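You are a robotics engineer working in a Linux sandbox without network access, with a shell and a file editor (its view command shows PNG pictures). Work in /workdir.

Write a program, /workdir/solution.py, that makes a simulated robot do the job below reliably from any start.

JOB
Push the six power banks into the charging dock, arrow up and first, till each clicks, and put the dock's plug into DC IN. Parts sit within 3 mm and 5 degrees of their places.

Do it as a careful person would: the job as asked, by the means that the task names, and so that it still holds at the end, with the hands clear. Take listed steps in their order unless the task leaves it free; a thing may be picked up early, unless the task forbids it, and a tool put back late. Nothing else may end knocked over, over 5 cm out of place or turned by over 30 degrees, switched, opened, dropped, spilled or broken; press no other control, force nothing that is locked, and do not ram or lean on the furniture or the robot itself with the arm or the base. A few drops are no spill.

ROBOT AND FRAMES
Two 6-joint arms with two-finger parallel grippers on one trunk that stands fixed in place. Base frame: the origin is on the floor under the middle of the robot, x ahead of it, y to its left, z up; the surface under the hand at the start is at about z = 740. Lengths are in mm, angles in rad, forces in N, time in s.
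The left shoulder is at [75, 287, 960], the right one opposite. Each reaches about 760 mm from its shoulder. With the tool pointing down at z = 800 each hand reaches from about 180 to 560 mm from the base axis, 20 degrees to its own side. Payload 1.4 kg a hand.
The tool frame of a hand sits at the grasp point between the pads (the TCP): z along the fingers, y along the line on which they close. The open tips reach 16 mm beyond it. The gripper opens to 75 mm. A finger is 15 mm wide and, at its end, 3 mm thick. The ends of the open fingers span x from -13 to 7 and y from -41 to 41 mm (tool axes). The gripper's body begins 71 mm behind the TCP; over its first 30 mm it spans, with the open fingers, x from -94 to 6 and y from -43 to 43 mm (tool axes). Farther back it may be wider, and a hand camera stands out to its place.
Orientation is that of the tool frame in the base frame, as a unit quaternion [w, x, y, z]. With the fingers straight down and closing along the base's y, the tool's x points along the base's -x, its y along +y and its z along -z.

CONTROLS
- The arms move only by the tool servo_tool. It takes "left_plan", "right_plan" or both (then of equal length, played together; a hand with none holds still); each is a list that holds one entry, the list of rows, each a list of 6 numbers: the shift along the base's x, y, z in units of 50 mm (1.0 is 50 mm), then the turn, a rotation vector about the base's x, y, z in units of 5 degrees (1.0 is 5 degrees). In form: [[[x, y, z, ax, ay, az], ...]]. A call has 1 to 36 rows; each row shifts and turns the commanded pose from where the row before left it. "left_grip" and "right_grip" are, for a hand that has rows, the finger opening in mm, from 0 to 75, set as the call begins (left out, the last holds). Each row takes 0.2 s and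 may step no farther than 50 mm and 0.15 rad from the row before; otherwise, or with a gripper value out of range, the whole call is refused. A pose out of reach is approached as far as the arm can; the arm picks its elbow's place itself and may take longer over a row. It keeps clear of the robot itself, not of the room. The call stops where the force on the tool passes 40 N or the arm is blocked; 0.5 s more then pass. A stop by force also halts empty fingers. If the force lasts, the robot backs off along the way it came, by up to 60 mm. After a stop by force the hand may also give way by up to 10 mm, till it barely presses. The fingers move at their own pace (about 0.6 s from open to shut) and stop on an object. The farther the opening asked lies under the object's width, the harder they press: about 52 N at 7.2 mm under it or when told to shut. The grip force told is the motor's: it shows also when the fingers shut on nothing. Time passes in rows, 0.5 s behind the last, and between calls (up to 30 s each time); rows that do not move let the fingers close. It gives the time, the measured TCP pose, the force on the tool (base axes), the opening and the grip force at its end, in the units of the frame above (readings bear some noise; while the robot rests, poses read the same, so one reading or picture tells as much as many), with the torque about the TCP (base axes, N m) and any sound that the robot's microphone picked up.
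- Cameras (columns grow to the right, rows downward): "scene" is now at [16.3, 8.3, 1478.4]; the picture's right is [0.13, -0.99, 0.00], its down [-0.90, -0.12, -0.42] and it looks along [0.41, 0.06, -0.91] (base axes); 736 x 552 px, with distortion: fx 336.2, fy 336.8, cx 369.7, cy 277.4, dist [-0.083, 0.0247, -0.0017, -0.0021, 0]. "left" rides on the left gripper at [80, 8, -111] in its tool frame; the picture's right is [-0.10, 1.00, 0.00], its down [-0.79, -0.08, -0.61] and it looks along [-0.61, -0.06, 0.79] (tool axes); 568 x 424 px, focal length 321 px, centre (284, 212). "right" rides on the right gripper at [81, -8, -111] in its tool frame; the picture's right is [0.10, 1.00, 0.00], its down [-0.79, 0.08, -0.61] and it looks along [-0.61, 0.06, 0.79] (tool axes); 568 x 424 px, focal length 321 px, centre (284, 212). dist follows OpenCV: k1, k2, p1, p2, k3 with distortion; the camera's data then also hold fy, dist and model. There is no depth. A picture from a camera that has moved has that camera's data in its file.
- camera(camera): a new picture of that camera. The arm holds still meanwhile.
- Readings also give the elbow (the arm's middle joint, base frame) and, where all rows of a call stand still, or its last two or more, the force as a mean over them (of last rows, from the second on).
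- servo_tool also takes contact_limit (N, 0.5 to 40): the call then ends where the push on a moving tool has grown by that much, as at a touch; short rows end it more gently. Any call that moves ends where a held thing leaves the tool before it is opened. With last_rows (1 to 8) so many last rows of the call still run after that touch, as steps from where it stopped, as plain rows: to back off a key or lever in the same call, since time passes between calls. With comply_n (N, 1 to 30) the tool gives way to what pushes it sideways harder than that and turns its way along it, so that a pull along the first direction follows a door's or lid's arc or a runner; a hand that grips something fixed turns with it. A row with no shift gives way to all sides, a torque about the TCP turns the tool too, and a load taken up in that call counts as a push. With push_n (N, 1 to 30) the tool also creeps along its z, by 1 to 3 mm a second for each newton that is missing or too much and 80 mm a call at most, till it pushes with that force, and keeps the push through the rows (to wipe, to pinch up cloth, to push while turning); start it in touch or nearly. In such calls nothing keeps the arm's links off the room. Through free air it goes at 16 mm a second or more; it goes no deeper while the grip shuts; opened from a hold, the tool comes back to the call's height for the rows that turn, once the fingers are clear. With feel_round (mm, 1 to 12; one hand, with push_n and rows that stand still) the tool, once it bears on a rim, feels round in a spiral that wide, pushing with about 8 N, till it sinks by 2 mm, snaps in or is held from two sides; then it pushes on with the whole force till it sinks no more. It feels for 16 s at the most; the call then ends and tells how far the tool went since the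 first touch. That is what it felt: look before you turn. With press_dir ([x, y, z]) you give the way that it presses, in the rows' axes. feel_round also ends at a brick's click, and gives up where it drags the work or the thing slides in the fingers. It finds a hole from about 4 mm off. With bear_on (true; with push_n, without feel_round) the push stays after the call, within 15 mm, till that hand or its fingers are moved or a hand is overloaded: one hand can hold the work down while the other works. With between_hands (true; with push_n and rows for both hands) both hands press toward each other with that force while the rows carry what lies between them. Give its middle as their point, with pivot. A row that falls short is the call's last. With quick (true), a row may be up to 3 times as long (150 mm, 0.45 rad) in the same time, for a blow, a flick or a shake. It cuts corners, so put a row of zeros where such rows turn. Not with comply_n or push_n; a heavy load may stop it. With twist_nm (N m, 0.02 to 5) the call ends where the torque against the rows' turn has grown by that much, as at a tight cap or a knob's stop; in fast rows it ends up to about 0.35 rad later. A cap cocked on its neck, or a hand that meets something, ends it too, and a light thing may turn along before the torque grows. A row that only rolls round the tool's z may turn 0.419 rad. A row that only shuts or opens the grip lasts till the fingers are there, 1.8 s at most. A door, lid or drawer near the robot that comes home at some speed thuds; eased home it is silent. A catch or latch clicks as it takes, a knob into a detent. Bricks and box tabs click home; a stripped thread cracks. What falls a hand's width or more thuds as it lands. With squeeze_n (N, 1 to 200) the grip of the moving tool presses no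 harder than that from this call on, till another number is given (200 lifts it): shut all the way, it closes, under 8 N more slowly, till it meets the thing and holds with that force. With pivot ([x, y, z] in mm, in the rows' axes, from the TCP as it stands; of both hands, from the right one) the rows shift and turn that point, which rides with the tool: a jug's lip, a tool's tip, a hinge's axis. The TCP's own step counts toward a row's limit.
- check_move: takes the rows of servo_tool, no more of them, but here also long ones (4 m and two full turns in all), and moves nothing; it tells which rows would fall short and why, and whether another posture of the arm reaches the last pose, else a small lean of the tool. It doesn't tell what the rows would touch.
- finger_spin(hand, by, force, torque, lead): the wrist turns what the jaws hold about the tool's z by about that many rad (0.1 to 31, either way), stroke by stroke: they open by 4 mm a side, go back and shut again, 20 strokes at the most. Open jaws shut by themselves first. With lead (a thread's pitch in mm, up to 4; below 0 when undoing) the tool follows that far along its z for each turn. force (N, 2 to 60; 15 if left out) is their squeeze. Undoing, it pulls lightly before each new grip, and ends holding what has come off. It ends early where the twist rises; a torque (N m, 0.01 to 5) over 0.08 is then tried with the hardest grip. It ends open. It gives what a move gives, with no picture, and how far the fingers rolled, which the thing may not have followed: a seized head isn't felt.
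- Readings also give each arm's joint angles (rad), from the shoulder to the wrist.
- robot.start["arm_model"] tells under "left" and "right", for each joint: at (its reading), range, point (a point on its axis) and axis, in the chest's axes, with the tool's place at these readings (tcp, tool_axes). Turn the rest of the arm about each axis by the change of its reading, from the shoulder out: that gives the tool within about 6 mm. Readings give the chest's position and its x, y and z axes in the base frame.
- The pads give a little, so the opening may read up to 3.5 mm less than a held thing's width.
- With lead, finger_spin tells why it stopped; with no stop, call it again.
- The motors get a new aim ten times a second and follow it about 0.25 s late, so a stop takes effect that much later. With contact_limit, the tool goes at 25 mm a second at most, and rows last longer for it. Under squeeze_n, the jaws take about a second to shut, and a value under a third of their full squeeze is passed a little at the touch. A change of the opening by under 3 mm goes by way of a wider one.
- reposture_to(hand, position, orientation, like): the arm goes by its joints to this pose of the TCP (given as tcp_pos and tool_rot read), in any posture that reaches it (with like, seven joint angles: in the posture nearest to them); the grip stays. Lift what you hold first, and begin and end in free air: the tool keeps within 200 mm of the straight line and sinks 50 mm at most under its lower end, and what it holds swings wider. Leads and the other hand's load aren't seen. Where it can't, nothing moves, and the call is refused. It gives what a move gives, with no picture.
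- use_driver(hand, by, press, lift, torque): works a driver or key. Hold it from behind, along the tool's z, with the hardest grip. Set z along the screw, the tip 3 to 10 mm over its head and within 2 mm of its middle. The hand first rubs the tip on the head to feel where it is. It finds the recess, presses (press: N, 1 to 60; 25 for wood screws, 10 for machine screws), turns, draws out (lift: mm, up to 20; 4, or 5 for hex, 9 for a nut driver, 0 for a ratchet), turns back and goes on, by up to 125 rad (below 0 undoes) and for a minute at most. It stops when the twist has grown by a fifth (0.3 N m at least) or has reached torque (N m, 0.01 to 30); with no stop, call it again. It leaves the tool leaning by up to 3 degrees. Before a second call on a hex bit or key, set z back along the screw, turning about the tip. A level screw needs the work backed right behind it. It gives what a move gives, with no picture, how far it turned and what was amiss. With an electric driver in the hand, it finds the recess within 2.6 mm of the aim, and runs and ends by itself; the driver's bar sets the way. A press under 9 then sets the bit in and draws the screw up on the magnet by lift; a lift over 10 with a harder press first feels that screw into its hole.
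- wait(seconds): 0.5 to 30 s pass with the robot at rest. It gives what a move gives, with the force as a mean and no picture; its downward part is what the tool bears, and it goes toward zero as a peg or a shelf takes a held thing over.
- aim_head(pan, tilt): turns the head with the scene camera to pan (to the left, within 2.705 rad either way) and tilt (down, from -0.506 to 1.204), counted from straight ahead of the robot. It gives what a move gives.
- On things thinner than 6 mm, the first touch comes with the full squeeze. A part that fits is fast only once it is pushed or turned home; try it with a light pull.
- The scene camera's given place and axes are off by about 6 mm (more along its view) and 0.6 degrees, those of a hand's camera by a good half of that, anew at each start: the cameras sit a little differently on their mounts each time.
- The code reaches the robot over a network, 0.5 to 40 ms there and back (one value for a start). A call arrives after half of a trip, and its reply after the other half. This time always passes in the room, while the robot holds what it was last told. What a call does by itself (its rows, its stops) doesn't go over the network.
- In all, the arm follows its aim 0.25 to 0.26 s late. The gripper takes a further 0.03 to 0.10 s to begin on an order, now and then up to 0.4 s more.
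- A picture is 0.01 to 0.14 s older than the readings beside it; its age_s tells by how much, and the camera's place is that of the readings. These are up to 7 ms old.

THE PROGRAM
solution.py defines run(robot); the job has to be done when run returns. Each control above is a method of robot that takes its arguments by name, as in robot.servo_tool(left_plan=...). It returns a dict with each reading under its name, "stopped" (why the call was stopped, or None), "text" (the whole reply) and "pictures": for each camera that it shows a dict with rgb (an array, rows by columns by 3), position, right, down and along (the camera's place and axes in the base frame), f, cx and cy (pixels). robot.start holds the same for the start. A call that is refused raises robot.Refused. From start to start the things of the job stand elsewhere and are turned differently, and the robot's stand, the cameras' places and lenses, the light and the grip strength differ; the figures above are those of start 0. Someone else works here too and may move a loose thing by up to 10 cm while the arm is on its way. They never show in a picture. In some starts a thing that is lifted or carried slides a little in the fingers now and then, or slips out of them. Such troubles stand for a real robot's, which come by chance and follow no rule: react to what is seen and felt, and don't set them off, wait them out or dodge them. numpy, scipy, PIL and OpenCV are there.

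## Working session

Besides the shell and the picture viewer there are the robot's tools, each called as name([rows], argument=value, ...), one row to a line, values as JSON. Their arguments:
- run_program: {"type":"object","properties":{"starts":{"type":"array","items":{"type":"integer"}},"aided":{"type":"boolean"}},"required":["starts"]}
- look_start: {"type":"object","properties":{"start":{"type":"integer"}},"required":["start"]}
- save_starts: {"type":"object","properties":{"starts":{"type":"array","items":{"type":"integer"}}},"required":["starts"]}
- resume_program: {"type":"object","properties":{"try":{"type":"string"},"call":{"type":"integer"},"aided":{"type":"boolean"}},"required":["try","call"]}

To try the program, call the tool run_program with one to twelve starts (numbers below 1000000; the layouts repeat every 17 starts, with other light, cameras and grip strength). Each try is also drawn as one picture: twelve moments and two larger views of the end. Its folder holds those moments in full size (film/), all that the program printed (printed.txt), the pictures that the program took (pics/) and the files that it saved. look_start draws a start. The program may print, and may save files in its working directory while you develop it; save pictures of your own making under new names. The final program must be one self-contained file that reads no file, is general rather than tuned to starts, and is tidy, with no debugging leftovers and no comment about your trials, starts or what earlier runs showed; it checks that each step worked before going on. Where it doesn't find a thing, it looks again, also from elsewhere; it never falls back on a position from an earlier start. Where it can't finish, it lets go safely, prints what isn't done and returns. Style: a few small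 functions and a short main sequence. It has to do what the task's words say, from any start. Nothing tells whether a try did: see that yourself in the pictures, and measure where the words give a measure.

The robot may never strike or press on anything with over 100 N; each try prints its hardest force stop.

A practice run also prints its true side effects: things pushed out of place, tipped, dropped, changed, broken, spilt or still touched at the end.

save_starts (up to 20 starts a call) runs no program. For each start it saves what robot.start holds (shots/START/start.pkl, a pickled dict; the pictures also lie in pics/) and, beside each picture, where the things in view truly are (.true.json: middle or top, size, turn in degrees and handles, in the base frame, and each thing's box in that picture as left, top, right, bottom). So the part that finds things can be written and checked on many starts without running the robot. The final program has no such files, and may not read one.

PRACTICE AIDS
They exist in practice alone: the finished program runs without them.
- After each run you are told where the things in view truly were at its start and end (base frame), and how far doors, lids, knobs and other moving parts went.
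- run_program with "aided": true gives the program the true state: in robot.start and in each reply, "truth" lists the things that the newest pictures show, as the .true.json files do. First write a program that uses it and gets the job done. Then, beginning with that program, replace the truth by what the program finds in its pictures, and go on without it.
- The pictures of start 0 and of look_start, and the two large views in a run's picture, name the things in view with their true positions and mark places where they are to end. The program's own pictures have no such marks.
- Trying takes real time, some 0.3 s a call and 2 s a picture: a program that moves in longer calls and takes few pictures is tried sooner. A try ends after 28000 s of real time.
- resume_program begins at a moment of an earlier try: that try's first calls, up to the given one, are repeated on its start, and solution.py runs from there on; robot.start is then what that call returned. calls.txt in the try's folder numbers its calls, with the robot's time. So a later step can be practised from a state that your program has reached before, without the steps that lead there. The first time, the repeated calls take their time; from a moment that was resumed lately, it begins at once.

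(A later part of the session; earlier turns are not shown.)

```bash
cd /workdir && cat src/b_vision.py; cat build.py
```

```text
# ---------------------------------------------------------------- pictures

class View:
    """A picture, its camera as read, and maps of how bright and how orange it is."""

    def __init__(self, camera, picture, tool=None):
        self.camera, self.tool = camera, tool
        axes = np.c_[picture["right"], picture["down"], picture["along"]]
        self.pose = frame(*picture["position"], *Rotation.from_matrix(axes).as_rotvec(degrees=True))
        self.matrix = np.array([[picture["f"], 0, picture["cx"]],
                                [0, picture.get("fy", picture["f"]), picture["cy"]], [0, 0, 1.]])
        self.dist = np.array(picture.get("dist", np.zeros(5)), float)
        rgb = picture["rgb"].astype(np.float32)
        grey = rgb.mean(2)
        plain = np.ptp(rgb, axis=2) < 0.35 * grey + 5
        neutral = np.median(rgb[plain & (grey >= np.percentile(grey[plain], 70))], axis=0)
        red, green, blue = cv2.split(rgb / neutral)
        self.grey = (red + green + blue) / 3
        self.chroma = red - blue
        self.orange = (red - blue) / (red + blue + 0.25)
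        self.bright_orange = np.percentile(np.append(self.chroma[self.orange > 0.3], 0.8), 75)

    def project(self, points):
        """Pixels of points that are given in the camera's frame."""
        x, y = np.moveaxis(points[..., :2] / np.maximum(points[..., 2:], 1), -1, 0)
        k1, k2, p1, p2, k3 = self.dist
        r2 = np.minimum(x * x + y * y, 3)
        gain = 1 + r2 * (k1 + r2 * (k2 + r2 * k3))
        lens = np.stack([x * gain + 2 * p1 * x * y + p2 * (r2 + 2 * x * x),
                         y * gain + 2 * p2 * x * y + p1 * (r2 + 2 * y * y)], -1)
        return lens * np.diag(self.matrix)[:2] + self.matrix[:2, 2]

    def on_level(self, pose, pixels, z):
        """Where pixels lie on the level z, for the camera at pose."""
        flat = cv2.undistortPoints(np.array(pixels, float).reshape(-1, 1, 2), self.matrix, self.dist)[:, 0]
        rays = np.c_[flat, np.ones(len(flat))] @ pose[:3, :3].T
        return pose[:3, 3] + rays * (z - pose[2, 3]) / np.minimum(rays[:, 2:], -0.05)

    def at(self, image, pose, points, outside=0.):
        """The image's values at points of a thing whose pose in the camera's frame is given."""
        return sample(image, self.project(put(pose, points)), outside)

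    def cover(self, image, pose, size, value):
        """Paint a box, whose pose in the camera's frame is given, into the image."""
        corners = put(pose, SIGNS * size / 2)
        if corners[:, 2].min() > 10:
            cv2.fillConvexPoly(image, cv2.convexHull(np.rint(self.project(corners)).astype(np.int32)), value)


def sample(image, pixels, outside=0.):
    return map_coordinates(image, [pixels[..., 1], pixels[..., 0]], order=1, cval=outside)


def summit(before, top, after):
    """Where a parabola through three neighbouring values peaks, counted from the middle one."""
    return 0.5 * (before - after) / np.minimum(before - 2 * top + after, -1e-9)


def locate(window, pattern, least):
    """How far from the window's middle the pattern lies, in columns and rows; None if it isn't there."""
    score = cv2.matchTemplate(window, pattern, cv2.TM_CCOEFF_NORMED)
    j, k = np.unravel_index(score.argmax(), score.shape)
    if not (0 < j < len(score) - 1 and 0 < k < len(score) - 1 and score[j, k] > least):
        return None
    under = window[j:j + pattern.shape[0], k:k + pattern.shape[1]]
    if under.min() < 0 or under.std() < 0.03:
        return None
    return np.array([k + summit(*score[j, k - 1:k + 2]), j + summit(*score[j - 1:j + 2, k])]) - len(score) // 2


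# Points of a model, the picture directions in which they were measured, where they were seen and how
# exactly, and the weight of all that was sought.
Matches = namedtuple("Matches", "points normals pixels noise sought")


def point_matches(points, pixels, sought, noise):
    return Matches(np.repeat(np.reshape(points, (-1, 3)), 2, 0), np.tile(np.eye(2), (len(points), 1)),
                   np.repeat(np.reshape(pixels, (-1, 2)), 2, 0), np.full(2 * len(points), noise),
                   2 * sought / noise ** 2)


def match_outline(view, pose, reach, corners, rounding, dark, upto=np.inf):
    """Find the outline of a convex thing, as far as x = upto, within reach pixels of where pose puts it."""
    placed = put(pose, corners)
    pixels = view.project(placed)
    ring = cv2.convexHull(pixels.astype(np.float32), returnPoints=False).ravel()
    points, normals = [], []
    for i, j in zip(ring, np.roll(ring, -1)):
        outward = unit(np.cross(placed[i], placed[j]))
        outward *= np.sign(outward @ (placed[i] - placed.mean(0)))
        count = int(np.clip(norm(pixels[i] - pixels[j]) / 4, 1, 14))
        points += list(np.linspace(placed[i], placed[j], count + 2)[1:-1] + rounding * outward)
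        normals += [unit(outward[:2])] * count
    shown = put(inv(pose), points)[:, 0] < upto
    points, normals = np.array(points)[shown], np.array(normals)[shown]
    steps = np.arange(-reach - 3, reach + 3.1, 0.5)
    lines = view.project(points)[:, None] + steps[:, None] * normals[:, None]
    value = sample(-view.grey if dark else view.chroma, lines, np.nan)
    drop = np.nan_to_num(value[:, 4:-8] - value[:, 8:-4])
    if dark:
        plausible = value[:, :-12] > 0.8 * value[:, 12:]
    else:
        orange = sample(view.orange, lines, np.nan)
        plausible = (orange[:, :-12] > 0.25) & (orange[:, 12:] < 0.2)
    score = drop * plausible * (1 - 0.5 * (steps[6:-6] / reach) ** 2)
    rows, best = np.arange(len(points)), score[:, 1:-1].argmax(1) + 1
    before, top, after = (drop[rows, best + k] for k in (-1, 0, 1))
    good = (score[rows, best] > 0.06) & (top >= before) & (top >= after)
    found = lines[rows, best + 6] + 0.5 * summit(before, top, after)[:, None] * normals
    sought = max(np.isfinite(value[:, len(steps) // 2]).sum(), 0.6 * len(points))
    return Matches(put(inv(pose), points)[good], normals[good], found[good], np.full(good.sum(), 0.8), sought / 0.64)


def match_part(part, depth=-99):
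    corners, upto = SIGNS * (part.size / 2 - part.rounding), part.nose - depth - 2
    return lambda view, pose, reach: match_outline(view, pose, reach, corners, part.rounding, part is PLUG, upto)


def match_label(view, pose, reach):
    corners = SIGNS[::2] * LABEL_SIZE / 2 + DOCK_SIZE * [0.5, 0, 1]
    return match_outline(view, pose, reach, corners, 0, False)


def match_fingertips(gap):
    def match(view, pose, reach):
        points, pixels = [], []
        for side in (1, -1):
            corners = [(x, side * (gap / 2 + y), z) for z, least, most, thick in FINGER[:3]
                       for x in (most, least) for y in (0, thick)]
            outline = view.project(put(pose, corners))
            pattern = np.full((36, 44), 255, np.uint8)
            hull = cv2.convexHull(((outline - outline[0] + (22, 8)) * 16).astype(np.int32))
            cv2.fillConvexPoly(pattern, hull, 0, cv2.LINE_AA, 4)
            window = cv2.getRectSubPix(view.grey, (44 + 2 * reach, 36 + 2 * reach), outline[0] + (-0.5, 9.5))
            found = locate(np.minimum(window, 0.75), pattern.astype(np.float32), 0.9)
            if found is not None:
                points.append(corners[0])
                pixels.append(outline[0] + found)
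        return point_matches(points, pixels, 2, 0.7)
    return match


# A printed mark: its middle, the step on the thing for a step down its pattern (2 px a step), and a blur.
Mark = namedtuple("Mark", "place down pattern blur")


def mark(place, width, height, shade, down=(0, 0, -1), blur=0.1):
    steps = np.meshgrid(np.arange(-width, width + 1) / 2, np.arange(-height, height + 1) / 2)
    return Mark(np.array(place), np.array(down), shade(*steps).astype(np.float32), blur)


def inside(d, soft=0.9):
    return (1 - np.tanh(d / soft)) / 2


def arrow_shade(right, down):
    head = inside(np.abs(right) - 0.83 * (15 + 2.5 * down), 1.5) * inside(down - 1.2, 0.6)
    stem = inside(np.abs(right) - 5.2) * inside(np.abs(down - 2.5) - 4, 0.6)
    return -np.maximum(head, stem)


def jack_shade(right, down):
    return inside(np.hypot(right, down) - 7.5) - 1.5 * inside(np.hypot(right, down) - 3.5)


# The jack and its rim, the slots' numbers and the ends of their strips; a bank's arrow and its port.
FACE_MARKS = [mark(JACK - [0.7, 0, 0], 14, 18, jack_shade),
              mark(JACK + [-0.7, 0, 7.5], 11, 7, lambda r, d: inside(np.hypot(r, d - 7.5) - 7.5))]
FACE_MARKS += [mark(slot + [-0.2, 33.5, 0], 12, 14, lambda r, d: np.exp(-(r / 3.2) ** 4 - (d / 4.6) ** 4), blur=2.)
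               for slot in SLOTS]
FACE_MARKS += [mark(slot + [-0.3, end * 20.3, 14.9], 14, 8, lambda r, d: inside(np.abs(d - 1) - 1.4) * inside(-end * r))
               for slot in SLOTS for end in (1, -1)]
BANK_MARKS = [mark([30, 0, 9], 36, 14, arrow_shade, down=(-2.5, 0, 0)),
              mark([-52, 0, -2.2], 14, 6, lambda r, d: -inside(np.abs(r) - 4.1, 0.5) * inside(np.abs(d) - 1.3, 0.5))]


def match_marks(view, pose, reach, marks):
    """Find marks within reach steps of where pose puts them."""
    points, pixels, slack = [], [], int(2 * reach)
    for place, down, pattern, blur in marks:
        rows, columns = np.array(pattern.shape) // 2 + slack
        axes = np.array([(0, -1, 0), down]) / 2
        steps = np.stack(np.meshgrid(np.arange(-columns, columns + 1), np.arange(-rows, rows + 1)), -1)
        patch = view.at(view.grey, pose, place + steps @ axes, -1)
        found = locate(cv2.GaussianBlur(patch, (0, 0), blur), pattern, 0.75)
        if found is not None:
            points.append(place)
            pixels.append(view.project(put(pose, place + found @ axes)))
    return point_matches(points, pixels, len(marks), 0.3)


def match_face(view, pose, reach):
    return match_marks(view, pose, reach, FACE_MARKS)


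def match_close(part, depth=-99):
    """For a part close to the camera: a bank's marks lead the way to its outline."""
    def match(view, pose, reach):
        outline = match_part(part, depth)(view, pose, reach)
        if part is PLUG:
            return outline
        marks = match_marks(view, pose, reach, BANK_MARKS)
        if reach > 4 and len(marks.points) == 2 * len(BANK_MARKS):
            return marks
        return Matches(*map(np.concatenate, zip(outline[:-1], marks[:-1])), outline.sought + marks.sought)
    return match


def top_pattern(part):
    """Points on a part as seen from above, and what a hidden one counts as: its body, then what must differ."""
    if part is BANK:
        body = np.vstack([grid(np.arange(-47, 12, 8), [-21, -7, 7, 21], [0]), grid([20, 33, 47], [-21, 21], [0])])
        arrow = np.vstack([grid([18, 24, 30, 36], [0], [0]), grid([30], [-7, 7], [0])])
        round_it = np.vstack([grid(np.arange(-45, 46, 15), [-33, 33], [0]), grid([-59, 59], [-20, 0, 20], [0])])
        return [(body, 0.5), (arrow, 0.5), (round_it, 0.5)]
    body = np.vstack([grid(np.arange(-12, 13, 4), [-4, 0, 4], [0]), grid([-24, -20, -16], [-1, 1], [0])])
    sides = [(grid(np.arange(-20, 17, 6), [y], [0]), 1.) for y in (13, -13)]
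    return [(body, 0.), *sides, (grid([22, 26, 30], [-2, 0, 2], [0]), 0.)]


def colour_map(view, part):
    """How much each pixel has the part's colour, from 0 to 1. For the plug that is all but the bare table."""
    if part is BANK:
        return np.clip(2 * view.chroma / view.bright_orange - 0.7, 0, 1)
    return np.clip(np.maximum(-np.log(view.grey + 0.01), 4 * view.orange - 0.4), 0, 1)


def ground_map(view, camera, part, near, hidden):
    """Cells of a level square round a point, and the colour map at each; not a number where it is hidden."""
    cell, image = 4 if part is BANK else 2, colour_map(view, part)
    shown = image.copy()
    view.cover(shown, inv(camera) @ ROBOT_BASE[0], ROBOT_BASE[1], np.nan)
    shown = np.where((image > 0.5) & (part is BANK), image, shown)
    for pose, size in hidden:
        view.cover(shown, inv(camera) @ pose, size + 6, np.nan)
    cells = grid(*(near[k] + cell * np.arange(-150, 151) for k in (0, 1)), [near[2]])
    return cells, view.at(shown, inv(camera), cells, np.nan).reshape(301, 301)


def spot_parts(cells, ground, part):
    """Rough poses of such parts that lie flat in a ground map, best first."""
    cell, known = norm(cells[1] - cells[0]), np.nan_to_num(ground)
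    blobs = np.flatnonzero(cv2.blur(known, (7, 7)) - cv2.blur(known, (31, 31)) > 0.15)
    turns, scores = np.arange(0., 360, 6), []
    groups = [(points, np.nan_to_num(ground, nan=blank)) for points, blank in top_pattern(part)]
    for turn in turns:
        means = []
        for points, values in groups:
            steps = np.rint(put(frame(rz=turn), points) / cell).astype(int) @ (301, 1, 0)
            means.append(values.take(blobs[:, None] + steps, mode="clip").mean(1))
        scores.append(means[0] - np.max(means[1:], axis=0))
    best, turn, poses = np.max(scores, axis=0), turns[np.argmax(scores, axis=0)], []
    while best.max(initial=0) > 0.5:
        k = best.argmax()
        poses.append(frame(*cells[blobs[k], :2], TABLE_Z + part.size[2] / 2, rz=turn[k]))
        best[(np.abs(put(inv(poses[-1]), cells[blobs])) < part.size / 2 + 22).all(1)] = 0
    return poses


def spot_patches(cells, ground):
    """Rough poses of patches in a ground map that could be a bank, or what shows of one."""
    solid = cv2.morphologyEx((ground > 0.6).astype(np.uint8), cv2.MORPH_OPEN, np.ones((3, 3)))
    count, labels = cv2.connectedComponents(solid)
    poses = []
    for patch in sorted((cells[labels.ravel() == k, :2] for k in range(1, count)), key=len, reverse=True):
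        if 50 < len(patch) < 500:
            _, sides, angle = cv2.minAreaRect(patch.astype(np.float32))
            poses.append(frame(*patch.mean(0), TABLE_Z + BANK.size[2] / 2, rz=angle + 90 * (sides[1] > sides[0])))
    return poses


def search_bank(views, cameras, near):
    """The pose of a bank near a point, tilted or raised as it may be, that best fits its colours in all views."""
    images = [cv2.GaussianBlur(colour_map(view, BANK), (0, 0), 1) for view in views]

    def fit(poses):
        total = 0
        for view, image, camera in zip(views, images, cameras):
            body, arrow, round_it = (view.at(image, inv(camera) @ poses, points + (0, 0, 9), blank).mean(1)
                                     for points, blank in top_pattern(BANK))
            total += body - (arrow + round_it) / 2
        return total

    x, y, z, roll, pitch, yaw = RANDOM.uniform((-45, -45, 9, -20, -35, 0), (45, 45, 40, 20, 35, 360), (30000, 6)).T
    poses = frame(near[0] + x, near[1] + y, TABLE_Z + z, rz=yaw) @ frame(rx=roll, ry=pitch)
    for scale in np.geomspace(5, 0.5, 14):
        poses = poses[fit(poses).argsort()[-int(20 * scale):]]
        poses = np.vstack([poses, poses.repeat(30, 0) @ frame(*RANDOM.normal(0, scale, (6, 30 * len(poses))))])
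    return poses[fit(poses).argmax()]


def spot_dock(view):
    """The dock's rough pose, from the orange label on its top; None if that is not in view."""
    mask = (view.orange > 0.3) & (view.chroma > 0.6 * view.bright_orange)
    for contour in cv2.findContours(mask.astype(np.uint8), cv2.RETR_EXTERNAL, cv2.CHAIN_APPROX_NONE)[0]:
        rim = view.on_level(view.pose, contour, TABLE_Z + DOCK_SIZE[2])[:, :2].astype(np.float32)
        (x, y), sides, angle = cv2.minAreaRect(rim)
        if (np.abs(sorted(sides) - LABEL_SIZE[:2]) < (15, 25)).all() and cv2.contourArea(rim) > 0.8 * np.prod(sides):
            away = np.degrees(np.arctan2(y, x))
            yaw = away + (angle + 90 * (sides[0] > sides[1]) - away + 90) % 180 - 90
            return frame(x, y, TABLE_Z, rz=yaw) @ frame(-DOCK_SIZE[0] / 2)
    return None


def search_dock(view, guess):
    """The dock's pose in the camera's frame that best fits its colours, some degrees round guess."""
    depth, width, height = DOCK_SIZE
    along = np.linspace(5 - width / 2, width / 2 - 5, 24)
    orange = cv2.GaussianBlur(np.clip(view.orange / 0.35, 0, 1), (0, 0), 2)
    dark = cv2.GaussianBlur(np.clip(1.6 - 2 * view.grey, 0, 1), (0, 0), 2)
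    strips = np.vstack([slot + grid([0], np.linspace(-18, 18, 10), [13.9]) for slot in SLOTS])
    terms = [(1., orange, grid(np.linspace(14, depth - 14, 5), along * 0.93, [height])), (1., orange, strips),
             (0.7, dark, grid([4, depth - 4], along, [height])), (1., dark, grid([0], along, [5, 17, 58, 108])),
             (-0.5, dark, grid([-8], along, [0]))]

    def best(poses):
        return poses[sum(w * view.at(image, poses, points).mean(1) for w, image, points in terms).argmax()]

    turns = grid(np.arange(-10, 11), np.arange(-10, 11), np.arange(-9, 10, 3))
    pose = best(frame(0, 0, 0, *turns.T) @ guess)
    middle = frame(30, 0, 80)
    for scale in (4, 3, 2, 2, 1.5, 1, 1, 0.5):
        tries = np.r_[np.zeros((1, 6)), RANDOM.normal(size=(150, 6)) * scale * [1, 1, 1, 0.4, 0.4, 0.4]]
        pose = best(pose @ middle @ frame(*tries.T) @ inv(middle))
    return pose


# ---------------------------------------------------------------- what is believed

def solve(errors, mean, cov, x, noise, tolerance):
    """Robust Gauss-Newton under a normal prior; returns the estimate, its covariance and the errors."""
    prior = inv(cov)
    for scale in np.geomspace(tolerance, 0.5, 5):
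        error = errors(x)
        slope = (errors(x[:, None] + 1e-4 * np.eye(len(x))) - error).T / 1e-4
        weighted = slope.T / (noise ** 2 * (1 + (error / scale) ** 2))
        after = inv(weighted @ slope + prior)
        x = x - after @ (weighted @ error + prior @ (x - mean))
    return x, after, errors(x)


Sight = namedtuple("Sight", "pose share state cov")


class Belief:
    """The dock's pose and how far the joints and cameras truly lie from their readings.

    Every picture refines it. An arm has fixed joint offsets, a sag under its weight and a small
    stray part that is forgotten as it moves on.
    """
    DOCK, MOUNT = slice(0, 6), {"scene": slice(6, 12), "left": slice(12, 18), "right": slice(18, 24)}
    OFFSET = {"left": slice(24, 30), "right": slice(30, 36)}
    SAG = {"left": slice(36, 42), "right": slice(42, 48)}
    STRAY = {"left": slice(48, 54), "right": slice(54, 60)}
    STRAY_SIZE = np.array([0.1, 0.1, 0.15, 0.3, 0.25, 0.25])

    def __init__(self):
        self.first_dock, self.state = None, np.zeros(60)
        self.cov = np.diag(np.r_[25, 25, 4, 0.05, 0.05, 2, 6, 6, 10, 0.6, 0.6, 0.6,
                                 [3, 3, 5, 0.35, 0.35, 0.35] * 2, [1.2, 1.2, 1.2, 3, 2, 3] * 2,
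                                 [0.01, 0.3, 0.4, 1.2, 1, 0.3] * 2, self.STRAY_SIZE, self.STRAY_SIZE] ** 2)

    def dock(self, state=None):
        return self.first_dock @ frame(*(self.state if state is None else state)[self.DOCK])

    def bias(self, name, tool):
        """A function of the state: what turns this arm's read poses near tool into true ones."""
        axes, points, _ = linkage(tool, SIDES[name])
        weight = tool[..., :3, :] @ (-44, 0, -110, 1)
        levers = torques(axes, points, weight, -UP / 100)

        def bias(state):
            offsets, sags = state[self.OFFSET[name]] + state[self.STRAY[name]], state[self.SAG[name]]
            return bent(axes, points, [offset + sag * lever for offset, sag, lever in zip(offsets, sags, levers)])
        return bias

    def true(self, name, read):
        return self.bias(name, read)(self.state) @ read

    def read(self, name, true):
        read = true
        for _ in range(3):
            read = inv(self.bias(name, read)(self.state)) @ true
        return read

    def camera(self, view):
        """A function of the state: the camera's true pose for this view."""
        bias = self.bias(view.camera, view.tool) if view.camera in SIDES else lambda state: np.eye(4)
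        return lambda state: bias(state) @ view.pose @ frame(*state[self.MOUNT[view.camera]])

    def moved(self, name, way):
        keep, stray = 0.8 * np.exp(-way / 150), self.STRAY[name]
        self.state[stray] *= keep
        self.cov[stray] *= keep
        self.cov[:, stray] *= keep
        self.cov[stray, stray] += np.diag((1 - keep ** 2) * self.STRAY_SIZE ** 2)

    def sight(self, view, place, match, reaches, spread=(0.01,) * 6, hint=None):
        """Fit a thing, expected at place(state) give or take spread, to a view.

        The result holds its pose in the frame of place, the share of its features that fit and the
        belief that would follow. hint is a pose in the camera's frame from which to start.
        """
        camera = self.camera(view)
        x = mean = np.r_[self.state, np.zeros(6)]
        cov = block_diag(self.cov, np.diag(np.square(spread)))

        def seen(x):
            return inv(camera(x)) @ place(x) @ frame(*x[-6:])

        if hint is not None:
            x = solve(lambda x: twist(inv(hint) @ seen(x)) / 10, mean, cov, x, 0.1, 10)[0]
        for reach in reaches:
            m = match(view, seen(x), reach)
            if len(m.points) < 4:
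                return Sight(np.eye(4), 0., self.state, self.cov)
            x, after, error = solve(lambda x: dot(view.project(put(seen(x), m.points)) - m.pixels, m.normals),
                                    mean, cov, x, m.noise, reach)
        DEBUG.append(dict(view=view, m=m, error=error, seen=seen(x), jump=twist(inv(seen(mean)) @ seen(x)), kind=match.__qualname__))  # DBG
        return Sight(frame(*x[-6:]), (np.abs(error) < 1) @ m.noise ** -2 / m.sought, x[:-6], after[:-6, :-6])

    def adopt(self, sight, least):
        """Take over what a sight taught if enough of it fitted."""
        if sight.share >= least:
            self.state, self.cov = sight.state, sight.cov
        return sight.share >= least


import sys,glob
src="".join(open(f).read() for f in sorted(glob.glob('/workdir/src/[a-e]_*.py')))
if sys.argv[1:]==['final']:
    out="".join(l for l in src.splitlines(True) if '# DBG' not in l).rstrip()+"\n"
else:
    out=src+"".join(open(f).read() for f in sys.argv[1:])+open('/workdir/src/dev_tail.py').read()
open('/workdir/solution.py','w').write(out)
```

```bash
cd /workdir && python build.py final && awk 'length>120{print FILENAME": "FNR": "length}' solution.py; python build.py && (timeout 560 python tmp/sim.py 1 0 3 5 > tmp/simA.txt 2>&1 & timeout 560 python tmp/sim.py 1 8 9 2 4 > tmp/simB.txt 2>&1; wait); tail -n 30 tmp/simA.txt tmp/simB.txt
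```

```text
==> tmp/simA.txt <==
0 121s rt78 rows1586 hi126 det308 own4 l4/a0t32r> r7/a-10t35 l8/a-35t42+ r7/a0t42 l8/a-35t42+ r4/a20t32> r7/a-10t35 l8/a-35t42+ l12/a-40t32 l10/a-10t32 l9/a-40t32+ r4/a30t14r> r9/a-10t24 l9/a-40t32+ r12/a-6t38
3 47s rt29 rows1228 hi96 det502 own3 l4/a20t32> l7/a-10t35 l8/a-35t42+ r3/a0t38 l8/a-35t42+ l7/a-10t35 l8/a-35t42+ l12/a-40t32 l12/a-40t32 l6/a30t0> r12/a-40t32 r12/a-6t38
5 70s rt51 rows1434 hi115 det327 own3 r3/a-10t35r l8/a-35t42+ l4/a-10t32 l8/a-35t42+ l3/a0t7B> r6/a0t42 ~ r8/a-35t42+ r9/a-40t32r l6/a-28t42> r11/a-40t28 r6/a10t0> r9/a-10t24 r9/a-40t32+ r12/a-6t38

==> tmp/simB.txt <==
8 62s rt45 rows1087 hi122 det770 own3 r5/a-28t42r l8/a-28t38 l8/a-35t42+ r8/a-35t38 l12/a-40t32 l12/a-40t32 r6/a-10t0> r12/a-40t32 r12/a-6t38
9 53s rt40 rows1226 hi91 det551 own5 r7/a-10t35 l8/a-35t42+ l9/a-10t38 l8/a-35t42+ l9/a-10t38 l8/a-35t42+ l12/a-40t32 l11/a-40t28 r6/a30t0> r9/a-10t24 l9/a-40t32+ r12/a-6t38
2 22s rt13 rows953 hi92 det155 own13 l8/a-35t42r r11/a-35t42 r9/a-28t32 r8/a-35t42+ l12/a-40t32 r10/a-10t32 r9/a-40t32+ r6/a-10t35r r9/a-40t32+ r12/a-6t38
4 39s rt30 rows1037 hi117 det337 own11 l8/a-40t42r l9/a-28t32 l8/a-35t42+ r11/a-35t42 r12/a-40t32 l12/a-40t32 l6/a30t28> r11/a-40t28 r12/a-6t38
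```

run_program(starts=[180,181,182,183,184,185,186,187,188,189,190,191])

```text
start 180: the program ran to its end; ended at 581 s after 234 calls; force stops 0; side effects: none; picture: runs/030_start180/film.png
truly, at the start (base frame, mm): rental power bank middle [494.0, 261.0, 749.0], turned -98.0 degrees; rental power bank middle [587.0, 355.0, 749.0], turned -112.0 degrees; rental power bank middle [368.0, 166.0, 749.0], turned -63.0 degrees; rental power bank middle [318.0, 325.0, 749.0], turned -81.0 degrees; rental power bank middle [382.0, -87.0, 749.0], turned -18.0 degrees; rental power bank middle [275.0, -46.0, 749.0], turned -147.0 degrees; dock plug middle [462.0, -261.0, 747.0], turned -93.0 degrees; dock cord middle [475.0, -352.0, 743.0]
truly, at the end (base frame, mm): rental power bank middle [471.0, -56.0, 774.0], turned -90.0 degrees; rental power bank middle [471.0, 100.0, 822.0], turned -90.0 degrees; rental power bank middle [471.0, 22.0, 774.0], turned -90.0 degrees; rental power bank middle [471.0, -56.0, 822.0], turned -90.0 degrees; rental power bank middle [471.0, 100.0, 774.0], turned -90.0 degrees; rental power bank middle [471.0, 22.0, 822.0], turned -90.0 degrees; dock plug middle [445.0, -122.0, 799.0], turned -89.0 degrees
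All six power banks and the plug have clicked home.

start 181: the program ran to its end; ended at 598 s after 235 calls; force stops 0; side effects: none; picture: runs/030_start181/film.png
truly, at the start (base frame, mm): rental power bank middle [538.0, 130.0, 749.0], turned -120.0 degrees; rental power bank middle [591.0, 255.0, 749.0], turned -115.0 degrees; rental power bank middle [285.0, 61.0, 749.0], turned -82.0 degrees; rental power bank middle [394.0, 272.0, 749.0], turned -130.0 degrees; rental power bank middle [363.0, -92.0, 749.0], turned -5.0 degrees; rental power bank middle [309.0, -294.0, 749.0], turned -172.0 degrees; dock plug middle [466.0, -394.0, 747.0], turned -97.0 degrees; dock cord middle [476.0, -462.0, 743.0]
truly, at the end (base frame, mm): rental power bank middle [471.0, 0.0, 774.0], turned -90.0 degrees; rental power bank middle [471.0, -78.0, 822.0], turned -90.0 degrees; rental power bank middle [471.0, -156.0, 822.0], turned -90.0 degrees; rental power bank middle [471.0, -156.0, 774.0], turned -90.0 degrees; rental power bank middle [471.0, -78.0, 774.0], turned -90.0 degrees; rental power bank middle [471.0, 0.0, 822.0], turned -90.0 degrees; dock plug middle [445.0, -222.0, 799.0], turned -89.0 degrees
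advance: the power bank has left the fingers
advance: the power bank has left the fingers
All six power banks and the plug have clicked home.

start 182: the program ran to its end; ended at 543 s after 223 calls; force stops 0; side effects: none; picture: runs/030_start182/film.png
truly, at the start (base frame, mm): rental power bank middle [470.0, 187.0, 749.0], turned -102.0 degrees; rental power bank middle [474.0, 344.0, 749.0], turned -86.0 degrees; rental power bank middle [297.0, 105.0, 749.0], turned -72.0 degrees; rental power bank middle [300.0, 249.0, 749.0], turned -90.0 degrees; rental power bank middle [352.0, -31.0, 749.0], turned -30.0 degrees; rental power bank middle [345.0, -236.0, 749.0], turned -153.0 degrees; dock plug middle [428.0, -329.0, 747.0], turned -84.0 degrees; dock cord middle [467.0, -417.0, 743.0]
truly, at the end (base frame, mm): rental power bank middle [471.0, -28.0, 774.0], turned -90.0 degrees; rental power bank middle [471.0, 50.0, 822.0], turned -90.0 degrees; rental power bank middle [471.0, -28.0, 822.0], turned -90.0 degrees; rental power bank middle [471.0, -106.0, 822.0], turned -90.0 degrees; rental power bank middle [471.0, 50.0, 774.0], turned -90.0 degrees; rental power bank middle [471.0, -106.0, 774.0], turned -90.0 degrees; dock plug middle [445.0, -172.0, 799.0], turned -90.0 degrees
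All six power banks and the plug have clicked home.

start 183: the program ran to its end; ended at 493 s after 195 calls; force stops 0; side effects: none; picture: runs/030_start183/film.png
truly, at the start (base frame, mm): rental power bank middle [575.0, 204.0, 749.0], turned -107.0 degrees; rental power bank middle [550.0, 305.0, 749.0], turned -96.0 degrees; rental power bank middle [382.0, 141.0, 749.0], turned -40.0 degrees; rental power bank middle [377.0, 293.0, 749.0], turned -122.0 degrees; rental power bank middle [355.0, -8.0, 749.0], turned -10.0 degrees; rental power bank middle [460.0, -140.0, 749.0], turned -148.0 degrees
truly, at the end (base frame, mm): rental power bank middle [571.0, -28.0, 774.0], turned -90.0 degrees; rental power bank middle [571.0, -28.0, 822.0], turned -90.0 degrees; rental power bank middle [571.0, -106.0, 774.0], turned -90.0 degrees; rental power bank middle [571.0, -106.0, 822.0], turned -90.0 degrees; rental power bank middle [571.0, 50.0, 822.0], turned -90.0 degrees; rental power bank middle [571.0, 50.0, 774.0], turned -90.0 degrees; dock plug middle [545.0, -172.0, 799.0], turned -90.0 degrees
All six power banks and the plug have clicked home.

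start 184: the program ran to its end; ended at 481 s after 194 calls; force stops 0; side effects: none; picture: runs/030_start184/film.png
truly, at the start (base frame, mm): rental power bank middle [550.0, 187.0, 749.0], turned -98.0 degrees; rental power bank middle [643.0, 306.0, 749.0], turned -95.0 degrees; rental power bank middle [339.0, 102.0, 749.0], turned -104.0 degrees; rental power bank middle [353.0, 321.0, 749.0], turned -72.0 degrees; rental power bank middle [402.0, -37.0, 749.0], turned -11.0 degrees; rental power bank middle [404.0, -199.0, 749.0], turned 170.0 degrees; dock plug middle [479.0, -332.0, 747.0], turned -91.0 degrees; dock cord middle [517.0, -413.0, 743.0]
truly, at the end (base frame, mm): rental power bank middle [521.0, 50.0, 774.0], turned -90.0 degrees; rental power bank middle [521.0, 50.0, 822.0], turned -90.0 degrees; rental power bank middle [521.0, -28.0, 822.0], turned -90.0 degrees; rental power bank middle [521.0, -106.0, 822.0], turned -90.0 degrees; rental power bank middle [521.0, -106.0, 774.0], turned -90.0 degrees; rental power bank middle [521.0, -28.0, 774.0], turned -90.0 degrees; dock plug middle [495.0, -172.0, 799.0], turned -89.0 degrees
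All six power banks and the plug have clicked home.

start 185: the program ran to its end; ended at 501 s after 201 calls; force stops 0; side effects: none; picture: runs/030_start185/film.png
truly, at the start (base frame, mm): rental power bank middle [511.0, 183.0, 749.0], turned -68.0 degrees; rental power bank middle [567.0, 300.0, 749.0], turned -135.0 degrees; rental power bank middle [345.0, 96.0, 749.0], turned -42.0 degrees; rental power bank middle [372.0, 243.0, 749.0], turned -127.0 degrees; rental power bank middle [378.0, -37.0, 749.0], turned -25.0 degrees; rental power bank middle [366.0, -170.0, 749.0], turned 166.0 degrees; dock plug middle [461.0, -280.0, 747.0], turned -93.0 degrees; dock cord middle [476.0, -391.0, 743.0]
truly, at the end (base frame, mm): rental power bank middle [471.0, -28.0, 774.0], turned -90.0 degrees; rental power bank middle [471.0, -106.0, 822.0], turned -90.0 degrees; rental power bank middle [471.0, 50.0, 822.0], turned -90.0 degrees; rental power bank middle [471.0, -28.0, 822.0], turned -90.0 degrees; rental power bank middle [471.0, 50.0, 774.0], turned -90.0 degrees; rental power bank middle [471.0, -106.0, 774.0], turned -90.0 degrees; dock plug middle [445.0, -172.0, 799.0], turned -90.0 degrees
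advance: the power bank does not lie as it seemed to
All six power banks and the plug have clicked home.

start 186: the program ran to its end; ended at 473 s after 189 calls; force stops 0; side effects: none; picture: runs/030_start186/film.png
truly, at the start (base frame, mm): rental power bank middle [593.0, 217.0, 749.0], turned -101.0 degrees; rental power bank middle [538.0, 326.0, 749.0], turned -96.0 degrees; rental power bank middle [366.0, 146.0, 749.0], turned -43.0 degrees; rental power bank middle [319.0, 347.0, 749.0], turned -83.0 degrees; rental power bank middle [440.0, -97.0, 749.0], turned -19.0 degrees; rental power bank middle [341.0, -191.0, 749.0], turned 170.0 degrees; dock plug middle [460.0, -276.0, 747.0], turned -87.0 degrees; dock cord middle [513.0, -365.0, 743.0]
truly, at the end (base frame, mm): rental power bank middle [521.0, 22.0, 774.0], turned -90.0 degrees; rental power bank middle [521.0, 22.0, 822.0], turned -90.0 degrees; rental power bank middle [521.0, -56.0, 774.0], turned -90.0 degrees; rental power bank middle [521.0, -56.0, 822.0], turned -90.0 degrees; rental power bank middle [521.0, 100.0, 774.0], turned -90.0 degrees; rental power bank middle [521.0, 100.0, 822.0], turned -90.0 degrees; dock plug middle [495.0, -122.0, 799.0], turned -90.0 degrees
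advance: the power bank does not lie as it seemed to
All six power banks and the plug have clicked home.

start 187: the program ran to its end; ended at 946 s after 395 calls; force stops 0; side effects: none; picture: runs/030_start187/film.png
truly, at the start (base frame, mm): rental power bank middle [438.0, 203.0, 749.0], turned -77.0 degrees; rental power bank middle [498.0, 333.0, 749.0], turned -100.0 degrees; rental power bank middle [277.0, 131.0, 749.0], turned -50.0 degrees; rental power bank middle [327.0, 329.0, 749.0], turned -119.0 degrees; rental power bank middle [212.0, -15.0, 749.0], turned -13.0 degrees; rental power bank middle [344.0, -48.0, 749.0], turned -169.0 degrees; dock plug middle [365.0, -269.0, 747.0], turned -89.0 degrees; dock cord middle [415.0, -390.0, 743.0]; dock leaflet middle [654.0, -20.0, 873.0], turned -81.0 degrees
truly, at the end (base frame, mm): rental power bank middle [421.0, -28.0, 774.0], turned -90.0 degrees; rental power bank middle [421.0, 50.0, 822.0], turned -90.0 degrees; rental power bank middle [421.0, -28.0, 822.0], turned -90.0 degrees; rental power bank middle [421.0, -106.0, 774.0], turned -90.0 degrees; rental power bank middle [421.0, -106.0, 822.0], turned -90.0 degrees; rental power bank middle [421.0, 50.0, 774.0], turned -90.0 degrees; dock plug middle [395.0, -172.0, 799.0], turned -91.0 degrees; dock cord middle [434.0, -331.0, 753.0]
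advance: the plug doesn't go into DC IN
All six power banks and the plug have clicked home.

start 188: the program ran to its end; ended at 644 s after 291 calls; force stops 0; side effects: none; picture: runs/030_start188/film.png
truly, at the start (base frame, mm): rental power bank middle [393.0, 520.0, 749.0], turned -19.0 degrees; rental power bank middle [291.0, 556.0, 749.0], turned -41.0 degrees; rental power bank middle [348.0, 308.0, 749.0], turned -35.0 degrees; rental power bank middle [292.0, 435.0, 749.0], turned -47.0 degrees; rental power bank middle [541.0, 160.0, 749.0], turned 35.0 degrees; rental power bank middle [502.0, 61.0, 749.0], turned -109.0 degrees; dock plug middle [657.0, 108.0, 747.0], turned -49.0 degrees
truly, at the end (base frame, mm): rental power bank middle [494.0, 313.0, 774.0], turned -45.0 degrees; rental power bank middle [494.0, 313.0, 822.0], turned -45.0 degrees; rental power bank middle [439.0, 368.0, 774.0], turned -45.0 degrees; rental power bank middle [549.0, 258.0, 822.0], turned -45.0 degrees; rental power bank middle [439.0, 368.0, 822.0], turned -45.0 degrees; rental power bank middle [549.0, 258.0, 774.0], turned -45.0 degrees; dock plug middle [657.0, 108.0, 747.0], turned -49.0 degrees
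advance: there is no room for the hand at the plug
advance: the left arm falls short of its way
advance: the plug does not lie as it seemed to
advance: the left arm falls short of its way
advance: the plug does not lie as it seemed to
advance: there is no room for the hand at the plug
advance: the plug does not lie as it seemed to
advance: the left arm falls short of its way
advance: the left arm falls short of its way
advance: the left arm falls short of its way
Not done: DC IN

start 189: the program ran to its end; ended at 726 s after 268 calls; force stops 0; side effects: none; picture: runs/030_start189/film.png
truly, at the start (base frame, mm): rental power bank middle [516.0, 50.0, 749.0], turned -83.0 degrees; rental power bank middle [515.0, 234.0, 749.0], turned -134.0 degrees; rental power bank middle [336.0, 47.0, 749.0], turned -59.0 degrees; rental power bank middle [359.0, 215.0, 749.0], turned -85.0 degrees; rental power bank middle [366.0, -108.0, 749.0], turned 14.0 degrees; rental power bank middle [377.0, -302.0, 749.0], turned -179.0 degrees; dock plug middle [457.0, -386.0, 747.0], turned -87.0 degrees; dock cord middle [513.0, -501.0, 743.0]
truly, at the end (base frame, mm): rental power bank middle [521.0, -50.0, 774.0], turned -90.0 degrees; rental power bank middle [521.0, -50.0, 822.0], turned -90.0 degrees; rental power bank middle [521.0, -128.0, 822.0], turned -90.0 degrees; rental power bank middle [521.0, -206.0, 822.0], turned -90.0 degrees; rental power bank middle [521.0, -128.0, 774.0], turned -90.0 degrees; rental power bank middle [521.0, -206.0, 774.0], turned -90.0 degrees; dock plug middle [494.0, -272.0, 799.0], turned -91.0 degrees
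advance: the fingers don't get down round the power bank
advance: the power bank has left the fingers
All six power banks and the plug have clicked home.

start 190: the program ran to its end; ended at 732 s after 295 calls; force stops 0; side effects: none; picture: runs/030_start190/film.png
truly, at the start (base frame, mm): rental power bank middle [421.0, 156.0, 749.0], turned -96.0 degrees; rental power bank middle [451.0, 267.0, 749.0], turned -101.0 degrees; rental power bank middle [317.0, 73.0, 749.0], turned -85.0 degrees; rental power bank middle [231.0, 210.0, 749.0], turned -75.0 degrees; rental power bank middle [311.0, -90.0, 749.0], turned -33.0 degrees; rental power bank middle [316.0, -239.0, 749.0], turned -174.0 degrees; dock plug middle [412.0, -346.0, 747.0], turned -95.0 degrees; dock leaflet middle [623.0, -14.0, 873.0], turned -91.0 degrees; dock cord middle [426.0, -447.0, 743.0]
truly, at the end (base frame, mm): rental power bank middle [421.0, 0.0, 822.0], turned -90.0 degrees; rental power bank middle [421.0, -78.0, 822.0], turned -90.0 degrees; rental power bank middle [421.0, -156.0, 774.0], turned -90.0 degrees; rental power bank middle [421.0, -156.0, 822.0], turned -90.0 degrees; rental power bank middle [421.0, 0.0, 774.0], turned -90.0 degrees; rental power bank middle [421.0, -78.0, 774.0], turned -90.0 degrees; dock plug middle [395.0, -222.0, 799.0], turned -90.0 degrees; dock cord middle [435.0, -380.0, 753.0]
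advance: there is no room for the hand at the power bank
advance: the power bank does not lie as it seemed to
All six power banks and the plug have clicked home.

start 191: the program ran to its end; ended at 593 s after 254 calls; force stops 0; side effects: none; picture: runs/030_start191/film.png
truly, at the start (base frame, mm): rental power bank middle [524.0, 91.0, 749.0], turned -100.0 degrees; rental power bank middle [519.0, 241.0, 749.0], turned -107.0 degrees; rental power bank middle [361.0, -25.0, 749.0], turned -83.0 degrees; rental power bank middle [296.0, 176.0, 749.0], turned -95.0 degrees; rental power bank middle [272.0, -136.0, 749.0], turned -6.0 degrees; rental power bank middle [396.0, -145.0, 749.0], turned -175.0 degrees; dock plug middle [472.0, -395.0, 747.0], turned -94.0 degrees; dock cord middle [478.0, -496.0, 743.0]
truly, at the end (base frame, mm): rental power bank middle [471.0, -206.0, 774.0], turned -90.0 degrees; rental power bank middle [471.0, -128.0, 822.0], turned -90.0 degrees; rental power bank middle [471.0, -128.0, 774.0], turned -90.0 degrees; rental power bank middle [471.0, -206.0, 822.0], turned -90.0 degrees; rental power bank middle [471.0, -50.0, 822.0], turned -90.0 degrees; rental power bank middle [471.0, -50.0, 774.0], turned -90.0 degrees; dock plug middle [445.0, -272.0, 798.0], turned -91.0 degrees; dock cord middle [485.0, -431.0, 752.0]
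All six power banks and the plug have clicked home.
```

```bash
cd /workdir && grep -n "DC IN" -A400 runs/030_start188/notes.txt | cut -c1-220 | head -120
```

```text
138:[200] PLAN DC IN left 11.91 [657. 113.  26.] grasp [ -3.   0.   5.   0. -42.   0.] False
139-[203] lying 0.63 2 [-3.57 -1.48  0.18  0.01 -0.   14.46]
140-[203] SETBACK advance there is no room for the hand at the plug 
141-[208] survey {'power bank': 0, 'plug': 1} [[657, 113, 26]]
142-[210] SETBACK advance the left arm falls short of its way 
143-[215] survey {'power bank': 0, 'plug': 1} [[657, 112, 25]]
144-[218] inspect 0.35 [ 609.   70.  747.   -0.   -0. -132.] [ 605.   72.  747.   -0.   -0. -122.]
145-[218] inspect 0.43 [661. -20. 747.   0.   0. -12.] [661. -18. 747.  -0.  -0. -11.]
146-[218] inspect 0.41 [625.  -8. 747.   0.   0. 156.] [631.  -7. 747.   0.   0. 156.]
147-[218] inspect 0.44 [ 631.   98.  747.   -0.   -0. -144.] [ 634.   99.  747.    0.    0. -151.]
148:[219] PLAN DC IN left 5.25 [ 634.   99. -151.] grasp [   0.    0.    7.  -48.   12. -171.] [453.  45.  45.]
149-[222] lying 0.31 2 [19.71  3.47 -0.   -0.    0.   13.95]
150-[222] lying 0.23 2 [ 0.69  1.01 -0.04  0.   -0.   -0.79]
151-[222] SETBACK advance the plug does not lie as it seemed to 
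152-[227] survey {'power bank': 0, 'plug': 1} [[657, 113, 26]]
153-[229] SETBACK advance the left arm falls short of its way 
154-[234] survey {'power bank': 0, 'plug': 1} [[657, 112, 25]]
155-[237] inspect 0.25 [ 607.   68.  747.   -0.   -0. -132.] [ 604.   70.  747.   -0.   -0. -123.]
156-[237] inspect 0.29 [629. -10. 747.   0.   0. -36.] [629.  -6. 747.   0.   0. -27.]
157-[237] inspect 0.56 [ 629.   96.  747.   -0.   -0. -144.] [ 634.   99.  747.    0.   -0. -151.]
158:[238] PLAN DC IN left 4.07 [ 634.   99. -151.] grasp [  0.   0.   5.  65.  -0. 168.] [329. 168.  70.]
159-[241] lying 0.26 2 [16.69  3.01 -0.    0.    0.   12.26]
160-[241] lying 0.34 2 [ 0.03  1.02  0.    0.    0.   -4.05]
161-[241] SETBACK advance the plug does not lie as it seemed to 
162-[246] survey {'power bank': 0, 'plug': 1} [[657, 113, 26]]
163-[249] inspect 0.30 [ 611.   75.  747.   -0.   -0. -138.] [ 608.   77.  747.   -0.   -0. -128.]
164-[249] inspect 0.00 [623.  -7. 747.   0.   0. 156.] [623.  -7. 747.   0.   0. 156.]
165:[250] PLAN DC IN left 7.41 [657. 113.  26.] grasp [ -3.   0.   5.   0. -42.   0.] False
166-[253] lying 0.79 2 [-2.38 -1.94  0.15  0.01 -0.02 15.33]
167-[253] SETBACK advance there is no room for the hand at the plug 
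168-[258] survey {'power bank': 0, 'plug': 1} [[657, 113, 26]]
169-[261] inspect 0.35 [ 607.   69.  747.   -0.   -0. -132.] [ 604.   71.  747.   -0.   -0. -121.]
170-[261] inspect 0.36 [655. -17. 747.   0.   0. -12.] [656. -15. 747.  -0.  -0. -16.]
171-[261] inspect 0.33 [ 629.   97.  747.   -0.   -0. -144.] [ 634.  100.  747.    0.    0. -150.]
172:[262] PLAN DC IN left 0.08 [ 634.  100. -150.] grasp [  0.   0.   5.  65.  -0. 168.] [354. 144.  70.]
173-[265] lying 0.33 2 [16.22  2.39 -0.01  0.   -0.   10.72]
174-[265] lying 0.20 2 [ 1.11  1.19 -0.03  0.   -0.   -4.2 ]
175-[265] SETBACK advance the plug does not lie as it seemed to 
176-[270] survey {'power bank': 0, 'plug': 1} [[657, 112, 26]]
177-[272] SETBACK advance the left arm falls short of its way 
178-[277] survey {'power bank': 0, 'plug': 1} [[657, 112, 26]]
179-[279] SETBACK advance the left arm falls short of its way 
180-[284] survey {'power bank': 0, 'plug': 1} [[657, 112, 26]]
181-[286] SETBACK advance the left arm falls short of its way 
```

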